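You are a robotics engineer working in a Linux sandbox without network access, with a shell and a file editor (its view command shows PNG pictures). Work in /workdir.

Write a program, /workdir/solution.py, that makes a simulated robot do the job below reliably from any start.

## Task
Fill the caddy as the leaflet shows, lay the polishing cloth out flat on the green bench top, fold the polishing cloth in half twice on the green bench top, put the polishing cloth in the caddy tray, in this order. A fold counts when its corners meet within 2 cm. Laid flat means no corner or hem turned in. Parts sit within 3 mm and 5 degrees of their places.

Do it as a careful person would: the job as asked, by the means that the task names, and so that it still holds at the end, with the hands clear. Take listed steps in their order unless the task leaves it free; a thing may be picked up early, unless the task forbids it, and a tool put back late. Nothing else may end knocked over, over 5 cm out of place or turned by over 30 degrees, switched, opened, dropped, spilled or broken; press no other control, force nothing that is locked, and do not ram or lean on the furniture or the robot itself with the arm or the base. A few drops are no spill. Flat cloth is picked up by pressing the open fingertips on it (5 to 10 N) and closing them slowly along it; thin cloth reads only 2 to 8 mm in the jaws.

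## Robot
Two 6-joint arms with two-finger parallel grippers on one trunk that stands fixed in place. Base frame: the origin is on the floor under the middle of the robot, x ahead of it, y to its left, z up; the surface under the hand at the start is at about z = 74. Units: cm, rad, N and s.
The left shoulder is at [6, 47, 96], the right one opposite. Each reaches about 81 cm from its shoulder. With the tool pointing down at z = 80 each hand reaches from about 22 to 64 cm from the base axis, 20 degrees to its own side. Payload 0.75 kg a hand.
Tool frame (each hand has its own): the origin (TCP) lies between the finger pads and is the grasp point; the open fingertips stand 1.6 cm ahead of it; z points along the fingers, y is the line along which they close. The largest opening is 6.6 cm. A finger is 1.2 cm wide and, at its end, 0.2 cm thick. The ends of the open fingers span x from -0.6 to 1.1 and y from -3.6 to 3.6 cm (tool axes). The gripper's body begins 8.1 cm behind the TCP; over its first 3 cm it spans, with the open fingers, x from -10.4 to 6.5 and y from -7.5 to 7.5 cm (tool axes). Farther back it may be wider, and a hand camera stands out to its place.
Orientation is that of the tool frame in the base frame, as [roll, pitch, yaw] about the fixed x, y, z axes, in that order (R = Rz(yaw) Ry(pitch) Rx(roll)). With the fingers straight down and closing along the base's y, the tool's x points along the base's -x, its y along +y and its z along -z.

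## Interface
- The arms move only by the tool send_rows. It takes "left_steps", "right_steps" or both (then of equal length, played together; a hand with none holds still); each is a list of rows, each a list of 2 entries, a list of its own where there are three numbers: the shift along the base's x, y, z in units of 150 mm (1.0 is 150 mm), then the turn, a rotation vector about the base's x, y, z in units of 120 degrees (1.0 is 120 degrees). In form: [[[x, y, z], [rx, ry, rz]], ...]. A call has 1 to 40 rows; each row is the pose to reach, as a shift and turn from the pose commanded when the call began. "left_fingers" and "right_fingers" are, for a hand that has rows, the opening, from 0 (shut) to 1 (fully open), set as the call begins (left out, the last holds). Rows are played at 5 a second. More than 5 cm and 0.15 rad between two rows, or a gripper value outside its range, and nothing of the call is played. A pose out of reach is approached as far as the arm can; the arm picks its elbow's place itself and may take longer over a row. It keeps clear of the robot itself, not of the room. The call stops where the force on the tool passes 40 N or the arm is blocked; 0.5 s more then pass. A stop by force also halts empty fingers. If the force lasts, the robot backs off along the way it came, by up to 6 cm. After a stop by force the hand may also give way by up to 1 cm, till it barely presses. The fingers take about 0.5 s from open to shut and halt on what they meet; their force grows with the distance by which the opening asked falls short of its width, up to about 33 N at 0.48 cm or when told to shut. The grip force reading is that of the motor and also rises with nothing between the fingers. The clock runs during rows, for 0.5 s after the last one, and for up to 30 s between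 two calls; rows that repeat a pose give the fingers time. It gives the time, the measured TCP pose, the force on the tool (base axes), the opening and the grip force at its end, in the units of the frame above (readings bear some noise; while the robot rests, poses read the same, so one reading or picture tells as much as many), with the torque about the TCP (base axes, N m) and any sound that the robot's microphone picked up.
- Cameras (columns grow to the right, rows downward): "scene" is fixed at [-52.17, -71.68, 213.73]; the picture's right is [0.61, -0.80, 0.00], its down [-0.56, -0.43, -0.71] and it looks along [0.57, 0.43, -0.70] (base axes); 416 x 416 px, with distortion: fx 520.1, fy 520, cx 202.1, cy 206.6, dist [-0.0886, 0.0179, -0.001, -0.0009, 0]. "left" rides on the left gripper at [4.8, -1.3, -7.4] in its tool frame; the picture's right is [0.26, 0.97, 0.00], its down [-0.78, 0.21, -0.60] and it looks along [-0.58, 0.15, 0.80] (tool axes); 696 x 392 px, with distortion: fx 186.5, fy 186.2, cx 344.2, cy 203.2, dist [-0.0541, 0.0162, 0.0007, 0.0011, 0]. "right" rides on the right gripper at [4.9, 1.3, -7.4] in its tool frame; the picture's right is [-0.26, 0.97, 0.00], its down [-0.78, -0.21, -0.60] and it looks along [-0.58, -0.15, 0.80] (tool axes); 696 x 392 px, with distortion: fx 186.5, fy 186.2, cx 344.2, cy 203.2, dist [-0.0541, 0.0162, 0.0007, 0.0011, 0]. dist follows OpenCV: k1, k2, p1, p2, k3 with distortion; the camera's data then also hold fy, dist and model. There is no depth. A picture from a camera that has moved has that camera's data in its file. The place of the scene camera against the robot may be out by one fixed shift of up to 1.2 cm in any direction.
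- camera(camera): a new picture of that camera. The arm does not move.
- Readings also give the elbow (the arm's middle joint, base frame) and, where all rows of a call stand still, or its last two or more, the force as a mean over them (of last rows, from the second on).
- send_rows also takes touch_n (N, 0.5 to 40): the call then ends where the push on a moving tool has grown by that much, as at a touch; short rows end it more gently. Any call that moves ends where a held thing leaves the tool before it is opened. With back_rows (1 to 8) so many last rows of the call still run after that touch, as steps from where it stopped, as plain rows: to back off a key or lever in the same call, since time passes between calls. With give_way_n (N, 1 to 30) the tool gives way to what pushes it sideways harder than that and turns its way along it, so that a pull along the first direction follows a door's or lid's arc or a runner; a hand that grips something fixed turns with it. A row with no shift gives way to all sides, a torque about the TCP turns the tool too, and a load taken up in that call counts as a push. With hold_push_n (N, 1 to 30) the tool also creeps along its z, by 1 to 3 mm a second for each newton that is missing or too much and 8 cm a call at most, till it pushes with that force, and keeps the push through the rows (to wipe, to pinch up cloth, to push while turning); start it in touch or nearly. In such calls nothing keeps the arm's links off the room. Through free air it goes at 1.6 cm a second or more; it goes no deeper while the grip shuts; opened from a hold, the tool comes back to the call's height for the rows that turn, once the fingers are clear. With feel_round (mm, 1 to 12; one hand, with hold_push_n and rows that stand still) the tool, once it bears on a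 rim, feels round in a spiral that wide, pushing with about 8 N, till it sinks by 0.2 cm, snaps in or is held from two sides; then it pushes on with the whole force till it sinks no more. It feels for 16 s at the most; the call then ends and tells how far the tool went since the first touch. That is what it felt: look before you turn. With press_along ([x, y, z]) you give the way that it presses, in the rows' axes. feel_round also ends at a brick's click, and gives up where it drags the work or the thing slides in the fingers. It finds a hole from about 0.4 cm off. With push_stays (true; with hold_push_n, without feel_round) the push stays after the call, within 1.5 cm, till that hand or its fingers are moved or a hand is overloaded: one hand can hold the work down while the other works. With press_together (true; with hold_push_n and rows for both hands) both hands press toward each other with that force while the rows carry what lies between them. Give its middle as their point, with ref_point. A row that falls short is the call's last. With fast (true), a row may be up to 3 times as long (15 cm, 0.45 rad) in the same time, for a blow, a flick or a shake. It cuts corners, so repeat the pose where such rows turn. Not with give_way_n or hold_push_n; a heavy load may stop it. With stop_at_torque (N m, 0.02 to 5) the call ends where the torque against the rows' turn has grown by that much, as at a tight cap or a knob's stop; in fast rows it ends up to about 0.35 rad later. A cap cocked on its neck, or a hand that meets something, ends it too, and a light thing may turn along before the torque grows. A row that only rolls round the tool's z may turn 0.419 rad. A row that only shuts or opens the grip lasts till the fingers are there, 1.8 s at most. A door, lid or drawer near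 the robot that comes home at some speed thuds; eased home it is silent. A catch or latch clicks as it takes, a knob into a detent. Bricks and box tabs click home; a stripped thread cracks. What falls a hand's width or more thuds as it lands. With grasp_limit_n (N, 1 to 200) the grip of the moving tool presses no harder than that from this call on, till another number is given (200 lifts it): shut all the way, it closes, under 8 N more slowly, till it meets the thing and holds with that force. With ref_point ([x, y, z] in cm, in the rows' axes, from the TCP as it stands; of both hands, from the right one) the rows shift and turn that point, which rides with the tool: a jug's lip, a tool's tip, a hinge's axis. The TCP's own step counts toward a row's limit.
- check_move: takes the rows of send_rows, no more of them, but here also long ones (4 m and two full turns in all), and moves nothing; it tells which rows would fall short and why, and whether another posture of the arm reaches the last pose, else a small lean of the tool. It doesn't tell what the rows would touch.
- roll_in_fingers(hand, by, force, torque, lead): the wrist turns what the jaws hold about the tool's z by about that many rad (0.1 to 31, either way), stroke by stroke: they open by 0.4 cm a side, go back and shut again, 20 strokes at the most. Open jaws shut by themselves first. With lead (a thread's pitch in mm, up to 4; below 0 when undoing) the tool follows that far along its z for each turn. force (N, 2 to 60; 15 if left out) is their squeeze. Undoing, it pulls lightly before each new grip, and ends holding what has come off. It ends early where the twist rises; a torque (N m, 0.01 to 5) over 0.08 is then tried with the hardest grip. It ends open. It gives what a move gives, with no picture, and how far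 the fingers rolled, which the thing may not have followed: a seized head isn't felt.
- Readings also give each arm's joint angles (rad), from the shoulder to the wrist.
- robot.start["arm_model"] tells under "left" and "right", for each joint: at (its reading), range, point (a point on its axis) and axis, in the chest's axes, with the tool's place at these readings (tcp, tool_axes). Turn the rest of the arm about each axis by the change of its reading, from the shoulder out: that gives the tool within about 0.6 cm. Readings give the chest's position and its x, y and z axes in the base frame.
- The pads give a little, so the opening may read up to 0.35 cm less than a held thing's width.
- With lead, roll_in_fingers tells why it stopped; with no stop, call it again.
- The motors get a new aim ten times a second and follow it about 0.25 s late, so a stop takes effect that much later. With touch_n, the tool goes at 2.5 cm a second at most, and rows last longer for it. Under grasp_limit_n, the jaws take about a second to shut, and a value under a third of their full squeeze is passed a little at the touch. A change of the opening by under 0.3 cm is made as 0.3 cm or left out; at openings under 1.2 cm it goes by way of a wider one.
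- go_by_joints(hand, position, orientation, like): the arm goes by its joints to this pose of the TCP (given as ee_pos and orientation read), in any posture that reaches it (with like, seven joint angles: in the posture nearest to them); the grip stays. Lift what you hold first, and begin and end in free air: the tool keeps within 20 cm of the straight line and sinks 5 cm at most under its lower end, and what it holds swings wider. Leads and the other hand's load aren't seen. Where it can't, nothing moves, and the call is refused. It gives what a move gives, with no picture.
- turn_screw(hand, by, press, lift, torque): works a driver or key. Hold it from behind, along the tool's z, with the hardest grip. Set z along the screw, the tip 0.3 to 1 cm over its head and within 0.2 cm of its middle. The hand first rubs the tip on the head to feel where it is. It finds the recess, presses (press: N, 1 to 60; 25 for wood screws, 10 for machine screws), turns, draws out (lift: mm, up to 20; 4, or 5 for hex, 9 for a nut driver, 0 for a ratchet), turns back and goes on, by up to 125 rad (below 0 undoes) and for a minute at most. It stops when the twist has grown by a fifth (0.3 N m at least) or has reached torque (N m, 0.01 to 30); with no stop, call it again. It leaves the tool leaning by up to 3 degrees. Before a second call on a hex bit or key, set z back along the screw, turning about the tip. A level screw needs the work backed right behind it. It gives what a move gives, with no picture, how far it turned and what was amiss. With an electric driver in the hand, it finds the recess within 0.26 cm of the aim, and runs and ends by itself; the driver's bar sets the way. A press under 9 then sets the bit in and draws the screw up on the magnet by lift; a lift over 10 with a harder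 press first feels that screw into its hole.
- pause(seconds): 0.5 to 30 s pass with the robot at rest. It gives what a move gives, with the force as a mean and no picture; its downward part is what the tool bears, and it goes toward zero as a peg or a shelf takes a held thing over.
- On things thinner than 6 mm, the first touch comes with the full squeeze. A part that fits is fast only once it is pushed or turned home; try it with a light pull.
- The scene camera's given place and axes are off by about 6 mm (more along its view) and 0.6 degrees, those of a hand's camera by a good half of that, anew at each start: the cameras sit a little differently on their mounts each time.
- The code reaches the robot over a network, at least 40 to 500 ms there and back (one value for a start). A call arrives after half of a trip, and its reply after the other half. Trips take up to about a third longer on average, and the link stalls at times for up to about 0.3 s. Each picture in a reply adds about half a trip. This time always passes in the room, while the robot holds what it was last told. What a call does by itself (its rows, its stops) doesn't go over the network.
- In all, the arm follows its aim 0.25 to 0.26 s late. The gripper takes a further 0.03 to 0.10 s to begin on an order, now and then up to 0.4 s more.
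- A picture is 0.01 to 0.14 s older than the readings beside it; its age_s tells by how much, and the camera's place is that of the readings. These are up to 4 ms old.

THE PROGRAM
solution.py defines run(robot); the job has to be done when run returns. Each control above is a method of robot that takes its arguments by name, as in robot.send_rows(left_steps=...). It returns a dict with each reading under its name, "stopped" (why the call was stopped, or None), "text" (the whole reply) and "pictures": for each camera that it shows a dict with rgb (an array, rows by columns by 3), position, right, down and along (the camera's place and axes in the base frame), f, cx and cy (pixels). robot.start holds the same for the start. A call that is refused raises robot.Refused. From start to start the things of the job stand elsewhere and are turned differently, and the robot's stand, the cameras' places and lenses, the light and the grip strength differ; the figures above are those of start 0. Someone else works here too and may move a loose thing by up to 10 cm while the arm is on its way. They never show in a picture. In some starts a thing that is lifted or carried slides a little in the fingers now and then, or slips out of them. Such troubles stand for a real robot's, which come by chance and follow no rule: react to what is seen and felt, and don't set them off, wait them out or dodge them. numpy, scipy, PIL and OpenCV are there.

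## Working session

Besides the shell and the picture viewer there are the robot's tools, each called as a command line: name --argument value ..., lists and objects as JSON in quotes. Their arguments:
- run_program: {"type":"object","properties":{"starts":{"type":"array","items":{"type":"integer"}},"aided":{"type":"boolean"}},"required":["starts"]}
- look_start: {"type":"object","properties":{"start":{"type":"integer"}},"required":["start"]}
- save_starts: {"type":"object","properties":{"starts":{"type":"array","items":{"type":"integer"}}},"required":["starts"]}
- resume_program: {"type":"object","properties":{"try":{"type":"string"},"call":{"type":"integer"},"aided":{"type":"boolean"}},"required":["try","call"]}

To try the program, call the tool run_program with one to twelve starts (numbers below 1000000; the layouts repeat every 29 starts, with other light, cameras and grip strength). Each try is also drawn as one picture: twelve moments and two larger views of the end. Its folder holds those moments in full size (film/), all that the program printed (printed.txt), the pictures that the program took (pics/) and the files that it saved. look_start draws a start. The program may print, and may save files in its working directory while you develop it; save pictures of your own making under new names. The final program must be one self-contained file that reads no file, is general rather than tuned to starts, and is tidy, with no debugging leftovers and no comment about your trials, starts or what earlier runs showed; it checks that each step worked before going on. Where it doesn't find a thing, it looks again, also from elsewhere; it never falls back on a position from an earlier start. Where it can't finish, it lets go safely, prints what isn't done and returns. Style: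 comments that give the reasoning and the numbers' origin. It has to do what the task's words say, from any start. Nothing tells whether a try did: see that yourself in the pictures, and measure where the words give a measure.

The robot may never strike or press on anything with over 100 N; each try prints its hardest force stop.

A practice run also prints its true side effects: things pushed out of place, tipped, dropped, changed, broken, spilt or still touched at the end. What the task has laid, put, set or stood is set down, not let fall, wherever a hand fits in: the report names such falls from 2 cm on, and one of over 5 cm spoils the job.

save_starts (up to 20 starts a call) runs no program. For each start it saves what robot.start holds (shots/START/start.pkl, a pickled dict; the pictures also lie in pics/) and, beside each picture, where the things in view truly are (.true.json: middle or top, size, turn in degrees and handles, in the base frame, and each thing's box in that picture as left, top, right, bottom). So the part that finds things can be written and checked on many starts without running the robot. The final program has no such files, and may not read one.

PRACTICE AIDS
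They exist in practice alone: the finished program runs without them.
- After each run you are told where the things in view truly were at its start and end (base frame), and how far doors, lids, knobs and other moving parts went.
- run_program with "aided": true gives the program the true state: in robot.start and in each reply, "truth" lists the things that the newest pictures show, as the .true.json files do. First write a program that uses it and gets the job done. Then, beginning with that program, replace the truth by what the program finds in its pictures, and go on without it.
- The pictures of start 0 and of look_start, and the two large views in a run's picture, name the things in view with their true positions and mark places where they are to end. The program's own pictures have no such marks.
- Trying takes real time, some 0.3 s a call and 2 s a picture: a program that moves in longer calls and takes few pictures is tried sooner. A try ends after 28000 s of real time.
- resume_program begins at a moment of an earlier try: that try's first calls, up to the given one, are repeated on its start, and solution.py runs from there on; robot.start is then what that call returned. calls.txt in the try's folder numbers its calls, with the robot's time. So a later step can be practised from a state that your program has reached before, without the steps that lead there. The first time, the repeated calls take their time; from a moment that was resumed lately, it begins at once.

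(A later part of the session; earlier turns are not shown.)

```bash
cd /workdir; cat src/j_hands.py
```

```text
# ---------------------------------------------------------------- handling the cloth

TOUCH_Z = BENCH_Z + 0.2               # of a fingertip that touches the cloth
PINCH = 4.0                           # the opening that a pinch begins with
INSET = 1.2                           # how far inside a corner the outer fingertip stands
SCOOP = 4.5                           # the opening that a scoop begins with
BIASES = (0.0, -0.012, 0.012)         # the calibration may leave the hand half a degree off level
PRESS = dict(hold_push_n=7, press_along=[0, 0, -1])       # within the 5 to 10 N that cloth asks for


def on_tips(spot, rot):
    """The tool pose whose fingertips' lowest edge is at the spot."""
    return spot - rot @ [0.25 + 0.85 * np.clip(-5 * rot[2, 0], -1, 1), 0, TIP], rot


def tips_of(pose):
    return pose[0] + pose[1][:, 2] * TIP


def yaw_of(rot):
    """The heading that a tilted hand has when it is set upright."""
    return heading(turn_onto(rot[:, 2], -UP) @ rot[:, 1]) - np.pi / 2


def hands_gap(a, b):
    """The least distance between two hands at these poses."""
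    balls = hand_balls(PINCH)
    one, other = (p + balls[:, :3] @ rot.T for p, rot in (a, b))
    return (norm(one[:, None] - other) - balls[:, 3] - balls[:, 3:]).min()


def glide(end, trailing, length, drag):
    """The way to its end for a hold on hanging cloth of this length, which is laid out trailing.

    The numbers are those of a chain drawn over a rough top, so the cloth stays just taut; its
    lower edge is dragged a little as well, which rolls out what has landed turned under.
    """
    return [end + trailing * (length * ahead + drag * undragged) + UP * length * height
            for height, ahead, undragged in ((1.03, 1, 1), (0.87, 0.67, 0.7), (0.66, 0.4, 0.5),
                                             (0.38, 0.16, 0.25), (0.17, 0.05, 0.08))]


class Pinch:
    """One hand pinching the cloth near a point of its outline, where the cloth runs inward.

    With both fingertips on the cloth, the top layer comes up as a pleat. With a dip, the hand
    leans so that only its outer fingertip is down, beside the edge: that scoops up all layers.
    """

    def __init__(self, arm, tip, inward, spot, yaw, opening, dip=0.0, lean=0.0):
        self.arm, self.tip, self.inward, self.spot = arm, tip, inward, at_height(spot, TOUCH_Z)
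        self.yaw, self.opening, self.dip, self.lean = yaw, opening, dip, lean
        across = flat(yaw + np.pi / 2)
        self.across = across if across @ inward > 0 else -across
        self.fingers = self.spot + np.outer([1, -1], self.across) * opening / 2      # inner, outer
        # The place on the flat cloth that the shut fingertips hold.
        self.hold = at_height(self.spot if dip else self.fingers[0], BENCH_Z)
        # To reach farther, the hand tilts about the jaws' line, which keeps the fingertips' heights.
        bearing = arm.bearing(spot)
        for self.tilt in np.arange(lean, 0.85, 0.07):
            rot = rot_of(np.cross(self.across, UP) * dip) @ tool(yaw, self.tilt * np.sign(np.cos(yaw - bearing)))
            self.pose = on_tips(self.spot + UP * max(np.sin(dip) * opening / 2 - 0.1, 0), rot)
            if arm.reaches(lifted(self.pose, 6)) and arm.reaches((self.pose[0] + 0.5 * flat(bearing), self.pose[1])):
                break

    def moved(self, tip, inward=None):
        """The same pinch for the cloth lying with its tip elsewhere, and perhaps turned."""
        turn = 0.0 if inward is None else heading(inward) - heading(self.inward)
        return Pinch(self.arm, tip, rot_z(turn) @ self.inward, tip + rot_z(turn) @ (self.spot - self.tip),
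                     self.yaw + turn, self.opening, self.dip, self.lean)


class Handling:
    """Looking at the cloth, pinching it up, carrying it and letting it go."""

    def __init__(self, work):
        self.work, self.rig, self.scene = work, work.rig, work.scene
        self.left, self.right = work.left, work.right

    def view_of(self, arm, target, distance=42):
        """A picture with the target in the middle of the part that the fingers leave free."""
        bearing = arm.bearing(target)
        target = at_height(target, BENCH_Z) - flat(bearing) * 0.07 * distance
        for tilt in (5, 15, 25, 35, 45, 55, 65):
            pose = aimed(target, distance, bearing, tilt)
            if arm.reaches(pose):
                break
        self.work.go(arm, pose, opening=0, speed=26)
        self.rig.last_view = self.rig.look(arm); return self.rig.last_view  # say(
        return self.rig.look(arm)

    def survey(self, near):
        """The cloth's outline, from as many views as it takes to see all of it."""
        views, targets = [], []
        elsewhere = [np.array([x, self.scene.caddy[1] + y, BENCH_Z]) for y in (-50, -28, -72) for x in (36, 56)]
        for _ in range(8):
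            targets.append(at_height(near, BENCH_Z))
            views.append(self.view_of(self.right, near))
            outline = Outline(views, self.scene)
            unseen = outline.points[outline.hidden] if outline.area > 40 else np.array(elsewhere)
            gaps = norm(unseen[:, None] - targets).min(1)
            if gaps.max(initial=0) < 5:
                break
            # Aimed beyond the hidden stretch, the next view shows what the cloth has there.
            near = unseen[gaps.argmax()] + 4 * unit(unseen[gaps.argmax()] - outline.middle) * (outline.area > 40)
        outline.views = views  # say(
        if outline.area <= 40:
            raise Trouble("the cloth was not found on the bench")
        return outline

    def rate(self, pinch):
        """How awkward a pinch is; infinite if it can't be made."""
        cost = 0.5 * posture_cost(pinch.arm, pinch.pose, 6, 0.22) + 1.5 * pinch.tilt
        cost += 0.15 * abs(wrap(pinch.yaw - pinch.arm.bearing(pinch.spot)))
        if not np.isfinite(cost) or pinch.fingers[:, 0].min() < self.scene.front + 0.5:
            return np.inf
        balls = hand_balls(pinch.opening)
        gap = self.scene.clearance([lifted(pinch.pose, 0.5)], balls[balls[:, 2] < -0.9])[0]
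        return cost if gap > 0.8 and self.scene.caddy_distance(pinch.fingers).min() > 1.2 else np.inf

    def choices(self, arm, tip, inward, spots, opening=PINCH, ending=None):
        """(cost, pinch) for each of (spot, the jaws' line, cost), with the hand either way round.

        ending is the tip and inward direction that the cloth is to be laid down with.
        """
        found = []
        for spot, across, cost in spots:
            for side in (1, -1):
                pinch = Pinch(arm, tip, inward, spot, heading(across) + side * np.pi / 2, opening)
                total = cost + self.rate(pinch) + (self.rate(pinch.moved(*ending)) if ending else 0)
                if np.isfinite(total):
                    # It should be possible still if the cloth is found a little farther away.
                    found.append((total + min(self.rate(pinch.moved(tip + 1.5 * flat(arm.bearing(tip)))), 3.0), pinch))
        return found

    def at_corner(self, arm, outline, tip, inward, inset=INSET):
        """The choices with both fingertips on a corner; along its diagonal they often slide over it."""
        near = (tip + grid(*[np.arange(-9, 9.1, 0.2)] * 2, 0.0)).reshape(-1, 3)
        spots = []
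        for turn in np.arange(-1.6, 1.3, 0.4):
            across = flat(heading(inward) + turn)
            fingers = near + across * PINCH / 2 * np.array([1, -1])[:, None, None]
            depth = np.minimum(outline.depth(fingers), fingers[..., 0] - self.scene.front).min(0)
            spot = near[(norm(near - tip) + 10 * np.maximum(0.7 * inset - depth, 0)).argmin()]
            spots.append((spot, across, abs(abs(turn) - 0.8)))
        return self.choices(arm, tip, inward, spots)

    @staticmethod
    def best_of(*choices, beside=None):
        """The best pinches, one from each hand's choices, that keep the hands clear of each other."""
        for picks in sorted(product(*choices), key=lambda picks: sum(cost for cost, _ in picks)):
            poses = [pinch.pose for _, pinch in picks] + ([beside] if beside else [])
            if len(poses) < 2 or min(hands_gap(lifted(poses[0], up), poses[1]) for up in (-2, 2)) > 3:
                return [pinch for _, pinch in picks]
        raise Trouble("the hands can't reach the cloth")

    def hover(self, pinch, height=6):
        self.work.go(pinch.arm, self.scene.raised(pinch.arm, pinch.pose, height), opening=pinch.opening)
        return self.rig.look(pinch.arm)

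    def press(self, pinches, opened, rows, slide=0.0, dips=(0.0, 0.0), stays=False):
        """Bear on the bench with the jaws set to a share of their opening, sliding outward by slide.

        The hands lean farther outward by dips, about their wrists, whose joints stick least.
        """
        options = dict(PRESS, **({"push_stays": True} if stays else {}))
        for pinch, dip in zip(pinches, dips):
            turn = np.cross(pinch.across, UP) * dip
            shift = np.cross(turn, pinch.pose[1][:, 2] * WRIST_TO_TCP)
            options[pinch.arm.name + "_steps"] = [
                [((shift - slide * pinch.across * min(row / 3, 1)) / 15).tolist(), (turn / np.radians(120)).tolist()]
                for row in range(1, rows + 1)]
            options[pinch.arm.name + "_fingers"] = min(opened * pinch.opening / MAX_OPENING, 1.0)
        self.rig.update(self.rig.robot.send_rows(**options))
        for pinch in pinches:
            pinch.arm.lead = np.zeros(6)
            pinch.arm.resync()
            pinch.arm.goal = pinch.arm.pose

    def lines(self, ways, speed, **options):
        """Straight moves of the hands in step, as {arm: [poses]}."""
        return self.rig.play({arm: arm.line(*poses, speed=speed) for arm, poses in ways.items()}, **options)

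    def touch_down(self, pinches):
        """Come down onto the cloth from 1.2 cm above; creeping alone, a joint might stick."""
        if not all(np.isfinite(posture_cost(p.arm, p.pose, 0, 0.18)) for p in pinches):
            raise Trouble("the cloth is out of reach")
        self.lines({p.arm: [lifted(p.pose, 1.2)] for p in pinches}, 9, hold=1)
        for pinch in pinches:
            self.rig.settle(pinch.arm, lifted(pinch.pose, 1.2), 0.25, 2)
        self.lines({p.arm: [lifted(p.pose, -0.15)] for p in pinches}, 4, hold=1, free=False)

    def level(self, pinches, opened, bias=0.0):
        """Bear on the bench with both fingertips: a degree off level, one is above the thin cloth."""
        for rows in (4, 3, 3, 3):
            lines = [p.arm.pose[1][:, 1] * np.sign(p.arm.pose[1][:, 1] @ p.across) for p in pinches]
            lacks = np.array([p.dip + bias - np.arcsin(line[2]) for p, line in zip(pinches, lines)])
            say("   level", np.degrees(lacks))
            if rows == 3 and np.abs(lacks).max() < 0.005:
                break
            self.press(pinches, opened, rows, dips=lacks * (np.abs(lacks) > 0.003))

    def pinch_up(self, *pinches, bias=0.0):
        """Press the open fingertips down, shut them along the cloth and tell whether they hold it."""
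        self.touch_down(pinches)
        if pinches[0].dip:
            self.press(pinches, 1, 5)
        else:
            self.level(pinches, 1, bias)
        say("  pressed", [(p.arm.pose[0] - p.pose[0], p.arm.force[2]) for p in pinches])
        self.press(pinches, 0, 4)
        say("  shut", [(p.arm.pose[0] - p.pose[0], p.arm.width, p.arm.grip) for p in pinches])
        self.lines({p.arm: [lifted(p.pose, 2.2)] for p in pinches}, 6, hold=1)
        if pinches[0].dip: [self.rig.look(p.arm) for p in pinches]  # say(
        say("  up", [p.arm.width for p in pinches], self.rig.robot.t, true_cloth(self))
        return all(self.holds(pinch.arm) for pinch in pinches)

    def take(self, pinch, outline, radius=5.0):
        """Make a pinch where the hand's own camera shows its place to be, and return it."""
        planned = pinch
        for bias in BIASES:
            shift, fit = outline.shift_in(self.hover(pinch), planned.tip, radius, pinch.tip - planned.tip)
            pinch = planned.moved(planned.tip + shift)
            say("  hover", pinch.arm.name, self.rig.robot.n, shift[:2], fit, "yaw", np.degrees([pinch.yaw, pinch.tilt, heading(pinch.across) - heading(pinch.inward)]).round(), true_tip(self, pinch.tip))
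            if fit < 0.3:
                raise Trouble("the cloth is not where it was")
            if self.pinch_up(pinch, bias=bias):
                return pinch
        raise Trouble("the cloth couldn't be pinched up")

    @staticmethod
    def holds(arm):
        """Empty jaws read 0.00 and one layer of the cloth 0.06 cm."""
        return 0.03 < arm.width < 2.5

    @staticmethod
    def holding(arm, spot, yaw, lean):
        """Joint angles that bring the fingertips to the spot, tilted by lean or as the reach asks, or None."""
        bearing = arm.bearing(spot)
        best = (np.inf, None)
        for tilt in np.arange(lean, 1.9, 0.05):
            # Kept in the arm's own plane, the hand passes smoothly through the straight wrist.
            rot = tool(bearing, tilt, np.clip(wrap(bearing - yaw), -2.7, 2.7))
            q = arm.inverse((spot - rot[:, 2] * TIP, rot))
            if q is not None and arm.within_limits(q):
                best = min(best, (tilt + 4 * max(0.7 - q[2], 0), q), key=lambda b: b[0])
        return best[1]

    def carry(self, ways, speed=14.0, hold=1, lean=0.0):
        """Lead the hands in step along {arm: [(fingertips' spot, heading), ...]}."""
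        qs = {}
        for arm, way in ways.items():
            keys = np.array([[*spot, arm.bearing(spot) + wrap(turn - arm.bearing(spot)), lean]
                             for spot, turn in [(tips_of(arm.pose), yaw_of(arm.pose[1])), *way]])
            keys[0, 4] = max(np.arccos(np.clip(-arm.pose[1][2, 2], -1, 1)), lean)
            dense = np.vstack([np.linspace(a, b, 9)[1:] for a, b in zip(keys, keys[1:])])
            path = [self.holding(arm, key[:3], *key[3:]) for key in dense]
            if any(q is None for q in path):
                raise Trouble(f"the {arm.name} hand can't reach as far as the cloth is to go")
            qs[arm] = np.array([arm.angles] + path)
        spans = [[max(norm(b[0] - a[0]) / (speed / 5), norm(vector_of(b[1] @ a[1].T)) / 0.11, 1e-6)
                  for a, b in zip(map(arm.forward, q), map(arm.forward, q[1:]))] for arm, q in qs.items()]
        ends = np.r_[0, np.cumsum(np.max(spans, axis=0))]
        shares = np.pad(np.linspace(0, ends[-1], int(ends[-1]) + 2), (3, 4), "edge")
        # Averaged over a second, the hanging cloth's period, the way doesn't set it swinging.
        paths = {arm: np.array([np.convolve(np.interp(shares, ends, column), [0.2] * 5, "valid")
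                                for column in q.T]).T for arm, q in qs.items()}
        stopped = self.rig.play(paths, hold=hold)
        if stopped and any(norm(arm.pose[0] - arm.forward(q[-1])[0]) > 1.5 for arm, q in qs.items()):
            raise Trouble(f"the hands were stopped: {stopped}")
        if not all(self.holds(arm) for arm in ways):
            raise Trouble("the cloth has slipped out")

    def undo(self, *pinches):
        """Set pinches down where they belong and open them while pressing, which draws the pleat out.

        The shut jaws hold the cloth where the inner fingertip took it, so that one is to stay put.
        """
        shut = [pinch.moved(pinch.tip + pinch.fingers[0] - pinch.spot) for pinch in pinches]
        self.touch_down(shut)
        self.level(shut, 0)
        self.press(shut, 1.1, 5, slide=0.5 + shut[0].opening / 2)
        say("  undone", [(p.arm.pose[0] - p.pose[0], p.arm.width) for p in pinches])
        self.lines({p.arm: [self.scene.raised(p.arm, p.arm.pose, 7)] for p in shut}, 10)

    def release(self, outwards, opening=2.4):
        """Open {arm: shift} and draw back by that much, which lays the pinched fold over."""
        for arm in outwards:
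            self.rig.jaws(arm, opening)
        self.rig.play({arm: arm.swing(*[self.scene.raised(arm, (arm.goal[0] + way * out, arm.goal[1]), up)
                                        for out, up in ((0.6, 0.1), (1, 0.6), (1, 7))], speed=8)
                       for arm, way in outwards.items()})
```

```bash
cd /workdir; cat src/k_spread.py src/l_fold.py
```

```text
# ---------------------------------------------------------------- spreading the cloth

NEAR_X = 28.5                         # where the spread cloth's near edge is to lie
AHEAD = np.array([1.0, 0.0, 0.0])
HANG = np.array([37.0, 0.0, 130.0])   # from here the cloth hangs within both hands' reach


def toward(degrees):
    return flat(np.radians(degrees))


class Spreading(Handling):
    """Lays the cloth out flat.

    Whatever hangs lowest is a corner, and under that hangs the opposite one. Stretched between
    the two, the cloth is laid down as a doubled triangle, whose top layer ends in a third corner.
    From two neighbouring corners it hangs open. Corners that trail as it is laid come to lie
    flat, so it is laid away from the robot first, and then back by those.
    """

    def __init__(self, work):
        super().__init__(work)
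        # The cloth's left edge: clear of the caddy, and where both hands reach it.
        self.edge = min(self.scene.caddy[1] - 15, 3.0)
        self.near = np.array([48, self.scene.caddy[1] - 53, BENCH_Z])
        self.endings = [(self.spot(NEAR_X, 0, 0.1), toward(-45)), (self.spot(NEAR_X, SIDE, 0.1), toward(45))]

    def spot(self, x, across, height):
        """A point so far to the right of the cloth's left edge and so high over the bench."""
        return np.array([x, self.edge - across, BENCH_Z + height])

    def look(self, tag=""):
        self.work.park(self.left)
        outline = self.survey(self.near)
        self.near = outline.middle
        corners, gap = outline.quadrangle()  # say(
        dump(self, outline, tag); say("LOOK", tag, self.rig.robot.n, self.rig.robot.t, len(outline.views), round(outline.area / SIDE ** 2, 3), norm(corners - np.roll(corners, 1, 0)), round(float(gap), 2), true_cloth(self))
        return outline

    def hang_up(self, outline):
        """The right hand pinches the cloth near a tip of its outline, and lifts it."""
        cells = (outline.middle + grid(*[np.arange(-24, 24.1, 0.75)] * 2, 0.0)).reshape(-1, 3)
        tips = np.array([tip for _, tip, _, _ in outline.corners()] or [outline.middle])
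        costs = 3 * np.maximum(2.8 - outline.depth(cells), 0) + norm(cells[:, None] - tips).min(1)
        costs += np.maximum(norm((cells - self.right.shoulder)[:, :2]) - 56, 0) - 0.5 * norm(cells - outline.middle)
        costs += 3 * np.maximum(6 - self.scene.caddy_distance(cells), 0) + 3 * np.maximum(self.scene.front + 4 - cells[:, 0], 0)
        spot = cells[costs.argmin()]
        inward = unit(outline.middle - spot + 0.01 * AHEAD)
        lines = [(spot, flat(heading(inward) + turn), abs(turn)) for turn in (0, 0.5, -0.5, 1, -1)]
        pinch, = self.best_of(self.choices(self.right, spot, inward, lines, 5.0))
        self.work.go(self.right, self.scene.raised(self.right, pinch.pose, 12), opening=pinch.opening)
        say("  heap", true_tip(self, spot))
        if not self.pinch_up(pinch):
            raise Trouble("the cloth couldn't be pinched up")
        self.carry({self.right: [(at_height(0.8 * spot + 0.2 * HANG, 108), pinch.yaw),
                                 (HANG, self.right.bearing(HANG) + np.pi / 2)]}, 18)

    def go_round(self, arm, turn):
        """Move the level, open hand on an arc round the hanging cloth, to point at it from there."""
        now = wrap(heading(arm.pose[1][:, 2]) - arm.bearing(HANG))
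        turns = np.linspace(now, turn, 2 + int(abs(turn - now) / 0.2))[1:]
        self.rig.move(arm, *[aimed(at_height(HANG, 94), 18, arm.bearing(HANG) + t, 90) for t in turns], speed=25, hold=2)

    def look_round(self, arm, holder):
        """The cloth hanging from the other hand, seen from straight on and from both sides."""
        self.work.go(arm, aimed(at_height(HANG, 94), 18, arm.bearing(HANG), 90), opening=MAX_OPENING)
        views = [self.rig.look(arm)]
        for side in (-1, 1):
            self.go_round(arm, side * arm.side * np.pi / 4)
            views.append(self.rig.look(arm))
        hanging = Hanging(views, tips_of(holder.pose))
        say("HANG", arm.name, self.rig.robot.n, self.rig.robot.t, hanging.length, hanging.tip, true_cloth(self))
        if hanging.tip[2] < 102.5 or holder.pose[0][2] < HANG[2] - 5:
            return hanging
        # Seen from far below, a tip can't be told from what hangs in front of it.
        self.carry({holder: [(HANG - 12 * UP, yaw_of(holder.pose[1]))]})
        return self.look_round(arm, holder)

    def take_tip(self, arm, hanging, height):
        """Shut the level jaws so high above the hanging cloth's tip, and tell whether they hold it."""
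        tail, point = hanging.section(height + 1.4, 5), hanging.section(height, 3).mean(0)
        yaw = min(arm.bearing(HANG) + np.radians([45, -45]), key=lambda a: np.ptp(tail @ flat(a + np.pi / 2)))
        self.go_round(arm, yaw - arm.bearing(HANG))
        # Low down the wrist has to clear the robot's platform, higher up its straight posture.
        before, pose = (aimed(point, short, yaw, 75 + 1.2 * (point[2] - 88)) for short in (9, 0))
        self.rig.move(arm, before)
        self.rig.move(arm, pose, speed=10, hold=2)
        self.rig.shut(arm)
        say("  grip", arm.name, self.rig.robot.n, np.degrees(yaw).round(), arm.pose[0], arm.pose[0] - pose[0], arm.width, true_near(self, arm))
        if self.holds(arm):
            self.rig.move(arm, (pose[0], rot_z(arm.bearing(pose[0]) - yaw) @ pose[1]))
            return True
        self.rig.move(arm, before, opening=MAX_OPENING)
        self.go_round(arm, 0)
        return False

    def pass_on(self, arm, other, length):
        """The hand that holds the tip lifts it, as the other one lets go."""
        # The old hold goes round and down to its own side first, so that the cloth doesn't fall far.
        spots = np.linspace(tips_of(arm.pose), at_height(HANG, 110), 4)[1:]
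        aparts = min(0.88 * length, 27) * unit([[0, other.side, up] for up in (0.7, 0.1, -0.4)])
        self.carry({arm: [(spot, arm.bearing(spot)) for spot in spots],
                    other: [(spot, other.bearing(spot)) for spot in spots + aparts]}, 18, lean=0.6)
        self.rig.jaws(other, MAX_OPENING)
        self.rig.swing(other, (other.pose[0] - 12 * flat(other.bearing(HANG)) + 3 * UP, other.pose[1]))
        # From jaws that lie one above the other, the cloth hangs straightest.
        self.carry({arm: [(HANG, arm.bearing(HANG) - arm.side * np.pi / 2)]}, 12, hold=3)

    def take_diagonal(self):
        """Pass the cloth from hand to hand till they hold opposite corners; return how far apart."""
        free, holder, misses = self.left, self.right, 0
        for enough in (35, 35, 34, 33, 32, 32):
            hanging = self.look_round(free, holder)
            if not self.take_tip(free, hanging, 2.5 if misses else 1.6):
                # Turned another way, it shows another outline.
                misses += 1
                yaw = holder.bearing(HANG) - holder.side * (0.5 if misses % 2 else 2.3)
                self.carry({holder: [(tips_of(holder.pose), yaw)]}, hold=5)
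            elif hanging.length > enough:     # from a corner it hangs 44 cm, less the grip and its curling
                return min(hanging.length + (-0.4 if misses else 0.5), 38.5)
            else:
                self.pass_on(free, holder, hanging.length)
                free, holder, misses = holder, free, 0
        raise Trouble("two opposite corners were not found")

    def bring_both(self, ends, yaws, rises=(0.25, 0.55, 0.85, 1), shares=(0, 0.15, 0.55, 1), lean=0.0):
        """Bring both hands to their ends, upward first, with the cloth between them kept as taut."""
        starts, ends = np.array([tips_of(arm.pose) for arm in self.rig.arms]), np.array(ends)
        lines = np.array([starts[1] - starts[0], ends[1] - ends[0]])
        ways = {}
        for arm, start, end, yaw, side in zip(self.rig.arms, starts, ends, yaws, (-1, 1)):
            first = wrap(yaw_of(arm.pose[1]) - arm.bearing(start)) + arm.bearing(start)
            last = wrap(yaw - arm.bearing(end)) + arm.bearing(end)
            ways[arm] = []
            for share, rise in zip(shares, rises):
                middle = starts.mean(0) + (ends - starts).mean(0) * [share, share, rise]
                half = unit([1 - share, share] @ unit(lines)) * ([1 - share, share] @ norm(lines)) / 2
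                ways[arm].append((middle + side * half, first + (last - first) * share))
        self.carry(ways, 16, hold=4, lean=lean)
        say("  hang", self.rig.robot.t, np.degrees(yaws).round(), norm(lines[1]), true_cloth(self))

    def lay(self, ways, yaws, lean=0.0, above=3.0):
        """Lift the cloth till it hangs clear above the start of both hands' ways, and lead it along them."""
        self.bring_both([way[0] + above * UP for way in ways], yaws, lean=lean)
        self.rig.look()  # say(
        self.carry({arm: [(spot, yaw) for spot in way] for arm, way, yaw in zip(self.rig.arms, ways, yaws)}, 11, lean=lean)
        say("  laid", true_cloth(self))

    def lay_triangle(self, span):
        """Stretch the diagonal and lay the two halves on each other; the left hand keeps hold."""
        yaws, steps = (-np.pi / 2, np.pi / 2), (0.25, 0.5, 0.75, 1)
        self.bring_both([self.spot(44, 1.5 + across, 35) for across in (0, span)], yaws, steps, steps)
        ways = [glide(self.spot(30, 1.5 + across, 0), AHEAD, 24, 3) for across in (0, span)]
        self.carry({arm: [(spot, yaw) for spot in (way[0] + 4 * UP, *way)]
                    for arm, way, yaw in zip(self.rig.arms, ways, yaws)}, 12, lean=0.35)
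        self.release({self.right: 3 * toward(-90)})
        return self.spot(50, 1.5 + span / 2, 0)

    def take_apex(self, near):
        """The right hand pinches the triangle's top layer, which may end 7 cm short of the lower one."""
        pinch = None
        for depth in (0, 9, 6.5):
            if pinch:
                self.undo(pinch)
            outline = Outline([self.view_of(self.right, near - 3 * AHEAD, 30)], self.scene)
            outline.views = [self.rig.last_view]; dump(self, outline, "apex"); say("APEX", depth, self.rig.robot.n, self.rig.robot.t, true_cloth(self))
            points = outline.points[np.abs(outline.points[:, 1] - near[1]) < 13]
            if outline.area < 150 or not len(points):
                raise Trouble("the cloth's free corners were not seen")
            tip = points[points[:, 0].argmax()]
            if depth:
                spot = tip - AHEAD * np.clip(tip[0] - 36.5, 6.5, depth)
                spots = [(spot, flat(turn), abs(abs(turn) - 0.8)) for turn in np.arange(-1.2, 1.3, 0.4)]
                choices = self.choices(self.right, tip, -AHEAD, spots)
            else:
                choices = self.at_corner(self.right, outline, tip, -AHEAD)
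            pinch = self.take(self.best_of(choices, beside=self.left.pose)[0], outline, 9.0)
            if self.right.width < 0.29:       # a pleat of one layer reads up to 0.27 cm
                break
        return pinch

    def lay_away(self, lengths, acrosses, yaws):
        """Draw the cloth out away from the robot, from so far below each hand and right of its edge.

        Its lower end is let down in front of the bench, whose edge then combs the corners out.
        The hands stay above the bottles till the near hem is well on the bench, and sink short of them.
        """
        front = self.scene.front
        ways = [[self.spot(x, 1 + across, max(length - less, 10))
                 for x, less in ((front - 3.3, 1), (front - 3.3, 9), (33, 14), (44, 17), (56.5, 17.5))]
                + [self.spot(52.5, 1 + across, 5.5)] for length, across in zip(lengths, acrosses)]
        self.lay(ways, yaws, 0.25)
        self.release({arm: 0 * AHEAD for arm in self.rig.arms}, 3.0)
        self.near = self.spot(43, SIDE / 2, 0)

    def near_corners(self, outline):
        """The outline's near left and near right tip, each as doubt, tip and inward direction."""
        corners, found = outline.corners(), []
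        for way in (toward(135), toward(-135)):
            point = outline.points[(outline.points @ way).argmax()]
            close = [corner[:3] for corner in corners if norm(corner[1] - point) < 3]
            found.append(close[0] if close else (9.0, point, -way))
        say("  near", [(doubt, true_tip(self, tip), round(np.degrees(heading(inward)))) for doubt, tip, inward in found], norm(found[0][1] - found[1][1]))
        return found

    def take_both(self, outline, pinches):
        """Make two pinches, one after the other, since each draws the cloth along a little."""
        return [self.take(pinch, outline) for pinch in pinches]

    def turn_round(self, outline, corners):
        """Lay the cloth away from the robot by its near tips, so that the far ones come near."""
        pinches = self.best_of(*(self.at_corner(arm, outline, tip, inward, 1.8)
                                 for arm, (_, tip, inward) in zip(self.rig.arms, corners)))
        # Where the holds lie on the cloth, going by its near hem and the better of its corners.
        point, hem = outline.longest_edge(-AHEAD)
        lengths = [SIDE - (pinch.hold - point) @ np.cross(UP, hem) for pinch in pinches]
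        left = corners[0][1] if corners[0][0] < corners[1][0] else corners[1][1] - SIDE * hem
        acrosses = np.array([(pinch.spot - left) @ hem for pinch in pinches])
        say("  turn", np.degrees(heading(hem)), lengths, acrosses)
        pinches = self.take_both(outline, pinches)
        self.lay_away(np.clip(lengths, 17, 29), acrosses - acrosses[0] + np.clip(acrosses[0], 2, 7), [pinch.yaw for pinch in pinches])

    def lay_flat(self, outline, corners):
        """Let the cloth hang from its near hem and draw it out toward the robot."""
        choices, hem = [], unit(corners[1][1] - corners[0][1])
        square = np.cross(UP, hem)
        for arm, (_, tip, _), ending in zip(self.rig.arms, corners, self.endings):
            # Square to the hem and 2.5 cm from the corner, a pleat can be drawn out again.
            edge = outline.points[norm(outline.points - tip - hem * arm.side * 2.5).argmin()]
            choices.append(self.choices(arm, tip, unit(hem * arm.side + square),
                                        [(edge + square * (PINCH / 2 + 1), square, 0)], ending=ending))
        pinches = self.take_both(outline, self.best_of(*choices))
        laid = [pinch.moved(*ending) for pinch, ending in zip(pinches, self.endings)]
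        self.lay([glide(p.hold, AHEAD, NEAR_X + SIDE - p.hold[0], 4.5) for p in laid], [p.yaw for p in laid])
        self.undo(*laid)
        self.near = self.spot(NEAR_X + 14, SIDE / 2, 0)

    def open_out(self, outline):
        """Get from any heap to the cloth lying open."""
        self.hang_up(outline)
        pinch = self.take_apex(self.lay_triangle(self.take_diagonal()))
        span = max(norm(tips_of(self.left.pose) - tips_of(self.right.pose)), 22)
        self.lay_away([SIDE - 2, SIDE - 0.7 * norm(pinch.hold - pinch.tip)], [2, 1.5 + span], (-np.pi / 2, pinch.yaw))

    @staticmethod
    def lies_flat(outline):
        corners, gap = outline.quadrangle()
        return gap < 1.1 and np.abs(norm(corners - np.roll(corners, 1, 0)) - SIDE).max() < 1.3

    def spread(self, outline):
        """Work on the cloth till it lies flat, and return its outline."""
        troubles = 0
        for _ in range(14):
            if self.lies_flat(outline):
                return outline
            if self.rig.robot.t > LIMIT[0]: raise Abort("late")  # say(
            corners = self.near_corners(outline)
            apart = norm(corners[0][1] - corners[1][1])
            try:
                if outline.area < 0.55 * SIDE ** 2 or not 18 < apart < SIDE + 2 or troubles > 1:
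                    last = "open_out"  # say(
                    if self.rig.robot.t > LIMIT[0] - 130: raise Abort("late")  # say(
                    self.open_out(outline)
                elif not troubles and apart > SIDE - 1.5 and all(
                        doubt < 1.6 and tip[0] > self.scene.front + 1 for doubt, tip, _ in corners):
                    last = "lay_flat"  # say(
                    self.lay_flat(outline, corners)
                else:
                    last = "turn_round"  # say(
                    self.turn_round(outline, corners)
                troubles = 0
            except Trouble as trouble:
                say("TROUBLE", last, trouble); last = "let_go"
                troubles += 1
                self.let_go()
            outline = self.look(last)
        raise Trouble("the cloth wouldn't lie flat")

    def let_go(self):
        """After a mishap: lower what is still held onto the bench, open the jaws and rise."""
        holders = [arm for arm in self.rig.arms if self.holds(arm)]
        # One hand is enough to lower the cloth, and two might pull against each other.
        for arm in sorted(self.rig.arms, key=lambda arm: arm in holders[-1:]):
            if arm in holders[-1:] and tips_of(arm.pose)[2] > BENCH_Z + 4:
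                # It is lifted clear of the caddy and the bench's edge, and let down on free bench.
                self.near = self.spot(42, 16 - 3 * arm.side, 3)
                spots = [at_height(0.7 * tips_of(arm.pose) + 0.3 * HANG, 118), at_height(self.near, 118), self.near]
                try:
                    self.carry({arm: [(spot, arm.bearing(spot)) for spot in spots]}, 16)
                except Trouble:
                    pass
            self.rig.jaws(arm, 4.0)
            if arm.pose[0][2] < ABOVE_ALL:
                self.rig.swing(arm, self.scene.raised(arm, arm.pose, ABOVE_ALL - arm.pose[0][2]), speed=12)
            self.work.park(arm)
LIMIT = [1e9]  # say(


# ---------------------------------------------------------------- folding the cloth

# How far each hand leans outward as it scoops. The left one has thin hems to get under, so the
# right one, at the first fold, leans as far as it takes to keep their bodies apart.
DIPS = (0.17, 0.36)
LEAN = 0.45                           # keeps the hands apart as they carry the folded cloth


class Folding(Spreading):
    """Folds the spread cloth twice and lays it in the tray; no corner is touched or creased.

    Both hands lift the cloth by the ends of the line that it is to be folded along. Its halves
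    then hang side by side, and are drawn out on each other.
    """

    def sighted(self, pinch, outline, ends):
        """The pinch, moved to where the hand's own camera shows its side of the cloth to be."""
        if not np.isfinite(self.rate(pinch)):
            raise Trouble(f"the {pinch.arm.name} hand can't reach the cloth's side")
        view = self.hover(pinch, 8)
        shifts, fits = zip(*(outline.shift_in(view, end, 13.0) for end in ends))
        aside = outline.shift_in(view, pinch.tip, 6.0)[0] @ pinch.inward
        say("  sighted", pinch.arm.name, self.rig.robot.n, shifts[0][:2], shifts[1][:2], aside, fits, pinch.spot, np.degrees(pinch.tilt))
        if fits[1] < 0.5 or norm(shifts[1]) > 2:
            raise Trouble("the cloth is not where it was")
        # Only a hand that closes along the side has both its ends in view.
        line = unit(ends[1] - ends[0])
        along = 0 if pinch.dip else np.mean(shifts, axis=0) @ line
        return pinch.moved(pinch.tip + line * along + pinch.inward * aside)

    def take_sides(self, outline, pinches):
        """Make a pinch on the left and on the right side at once, so that neither drags the cloth."""
        corners = outline.quadrangle()[0]
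        pinches = [self.sighted(pinches[i], outline, corners[[i, 3 - i]]) for i in (1, 0)][::-1]
        empty = pinches
        for bias in BIASES:
            if self.pinch_up(*empty, bias=bias):
                return pinches
            empty = [pinch for pinch in pinches if not self.holds(pinch.arm)]
            for pinch in empty:
                self.rig.jaws(pinch.arm, pinch.opening)
        raise Trouble("the cloth's sides couldn't be pinched up")

    def scoop_sides(self, outline, share):
        """Scoop up all layers of both sides, this share of the way from the near end to the far one."""
        corners, pinches = outline.quadrangle()[0], []
        places = corners[[0, 1]] + share * (corners[[3, 2]] - corners[[0, 1]])
        line = unit(corners[2:].sum(0) - corners[:2].sum(0))
        for arm, place, dip in zip(self.rig.arms, places, DIPS):
            inward = np.cross(line, UP) * arm.side
            abreast = outline.points[np.abs((outline.points - place) @ line) < 1.0]
            edge = place + inward * ((abreast - place) @ inward).min()
            # The outer fingertip starts 0.6 cm beside the edge.
            pinches.append(Pinch(arm, edge, inward, edge + inward * (np.cos(dip) * SCOOP / 2 - 0.6), heading(line), SCOOP, dip))
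        say("  scoop", share, [p.spot for p in pinches], hands_gap(pinches[0].pose, pinches[1].pose))
        pinches = self.take_sides(outline, pinches)
        return norm(pinches[1].spot - pinches[0].spot)

    def fold_once(self, outline):
        """Fold along the side hems' middles, to a strip along x with the fold on the right."""
        corners = outline.quadrangle()[0]
        middles = [far + unit(near - far) * SIDE / 2 for near, far in (corners[[0, 3]], corners[[1, 2]])]
        line = unit(middles[1] - middles[0])
        left, right = self.take_sides(outline, [
            Pinch(arm, middle, line * arm.side, middle + line * arm.side * 1.4, heading(line), SCOOP)
            for arm, middle in zip(self.rig.arms, middles)])
        length, way = (SIDE - SCOOP) / 2, toward(90)
        ends = [np.array([NEAR_X + 1.2 + along, min(self.edge - 1, 0.5) - length - 0.5, BENCH_Z])
                for along in (0, norm(right.spot - left.spot))]
        self.lay([glide(end, way, length, 3) + [end + 0.9 * UP] for end in ends], (0, 0))
        self.release({arm: -3 * way for arm in self.rig.arms})
        self.near = (ends[0] + ends[1]) / 2 + 6 * way

    def fold_again(self, outline):
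        """Fold the strip across its middle, to a square with that fold toward the robot."""
        # The upper half has to go round the fingertips' width, so it is made a little longer.
        span, length = self.scoop_sides(outline, 0.5 + SHIFT[0] / SIDE), SIDE / 2 - 0.8
        middle = at_height([32.5, min(outline.middle[1], self.edge - 9)], BENCH_Z)
        ends = [middle + toward(90) * arm.side * span / 2 for arm in self.rig.arms]
        self.lay([glide(end, AHEAD, length, 3) + [end + 1.0 * UP] for end in ends], (0, 0), LEAN)
        self.release({arm: 2.2 * toward(115 * arm.side) for arm in self.rig.arms}, 2.0)
        self.near = middle + 7 * AHEAD

    def put_in_tray(self, outline):
        """Take the square by the ends of its last fold and draw it out in the tray."""
        span, length = self.scoop_sides(outline, 0.11), SIDE / 2 - 2
        self.carry({arm: [(at_height(tips_of(arm.pose) + AHEAD * ahead, BENCH_Z + up), 0) for ahead, up in ((2, 8), (9, 20))]
                    for arm in self.rig.arms}, 10, lean=LEAN)
        caddy = self.scene.caddy
        # With the caddy far to the left, the right hand only just reaches the tray's right side.
        aside = -np.clip(0.15 * (caddy[1] - 19), 0, 1.3)
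        ends = [in_caddy(caddy, (TRAY_X - length / 2, aside + arm.side * span / 2, CADDY_FLOOR)) for arm in self.rig.arms]
        ways = np.array([glide(end, flat(caddy[2]), length, 1.5) + [end + 1.2 * UP] for end in ends])
        for spots in ways.transpose(1, 0, 2):
            for arm, spot in zip(self.rig.arms, spots):
                for _ in range(40):   # nearer as far as the reach asks, higher as far as the wall does
                    q = self.holding(arm, spot + 0.5 * AHEAD, caddy[2], LEAN)
                    if q is None and spot[2] > BENCH_Z + 5:
                        spots[:, 0] -= 0.3
                    elif q is None or self.scene.clearance([arm.forward(q)], hand_balls(1.6))[0] < 0.4:
                        spot[2] += 0.2
                    else:
                        break
        say("  tray", ways[:, -1])
        self.lay(ways, (caddy[2], caddy[2]), LEAN, 6.0)
        self.release({arm: 0.7 * toward(150 * arm.side) for arm in self.rig.arms}, 1.6)
SHIFT = [0.4]  # say(
```

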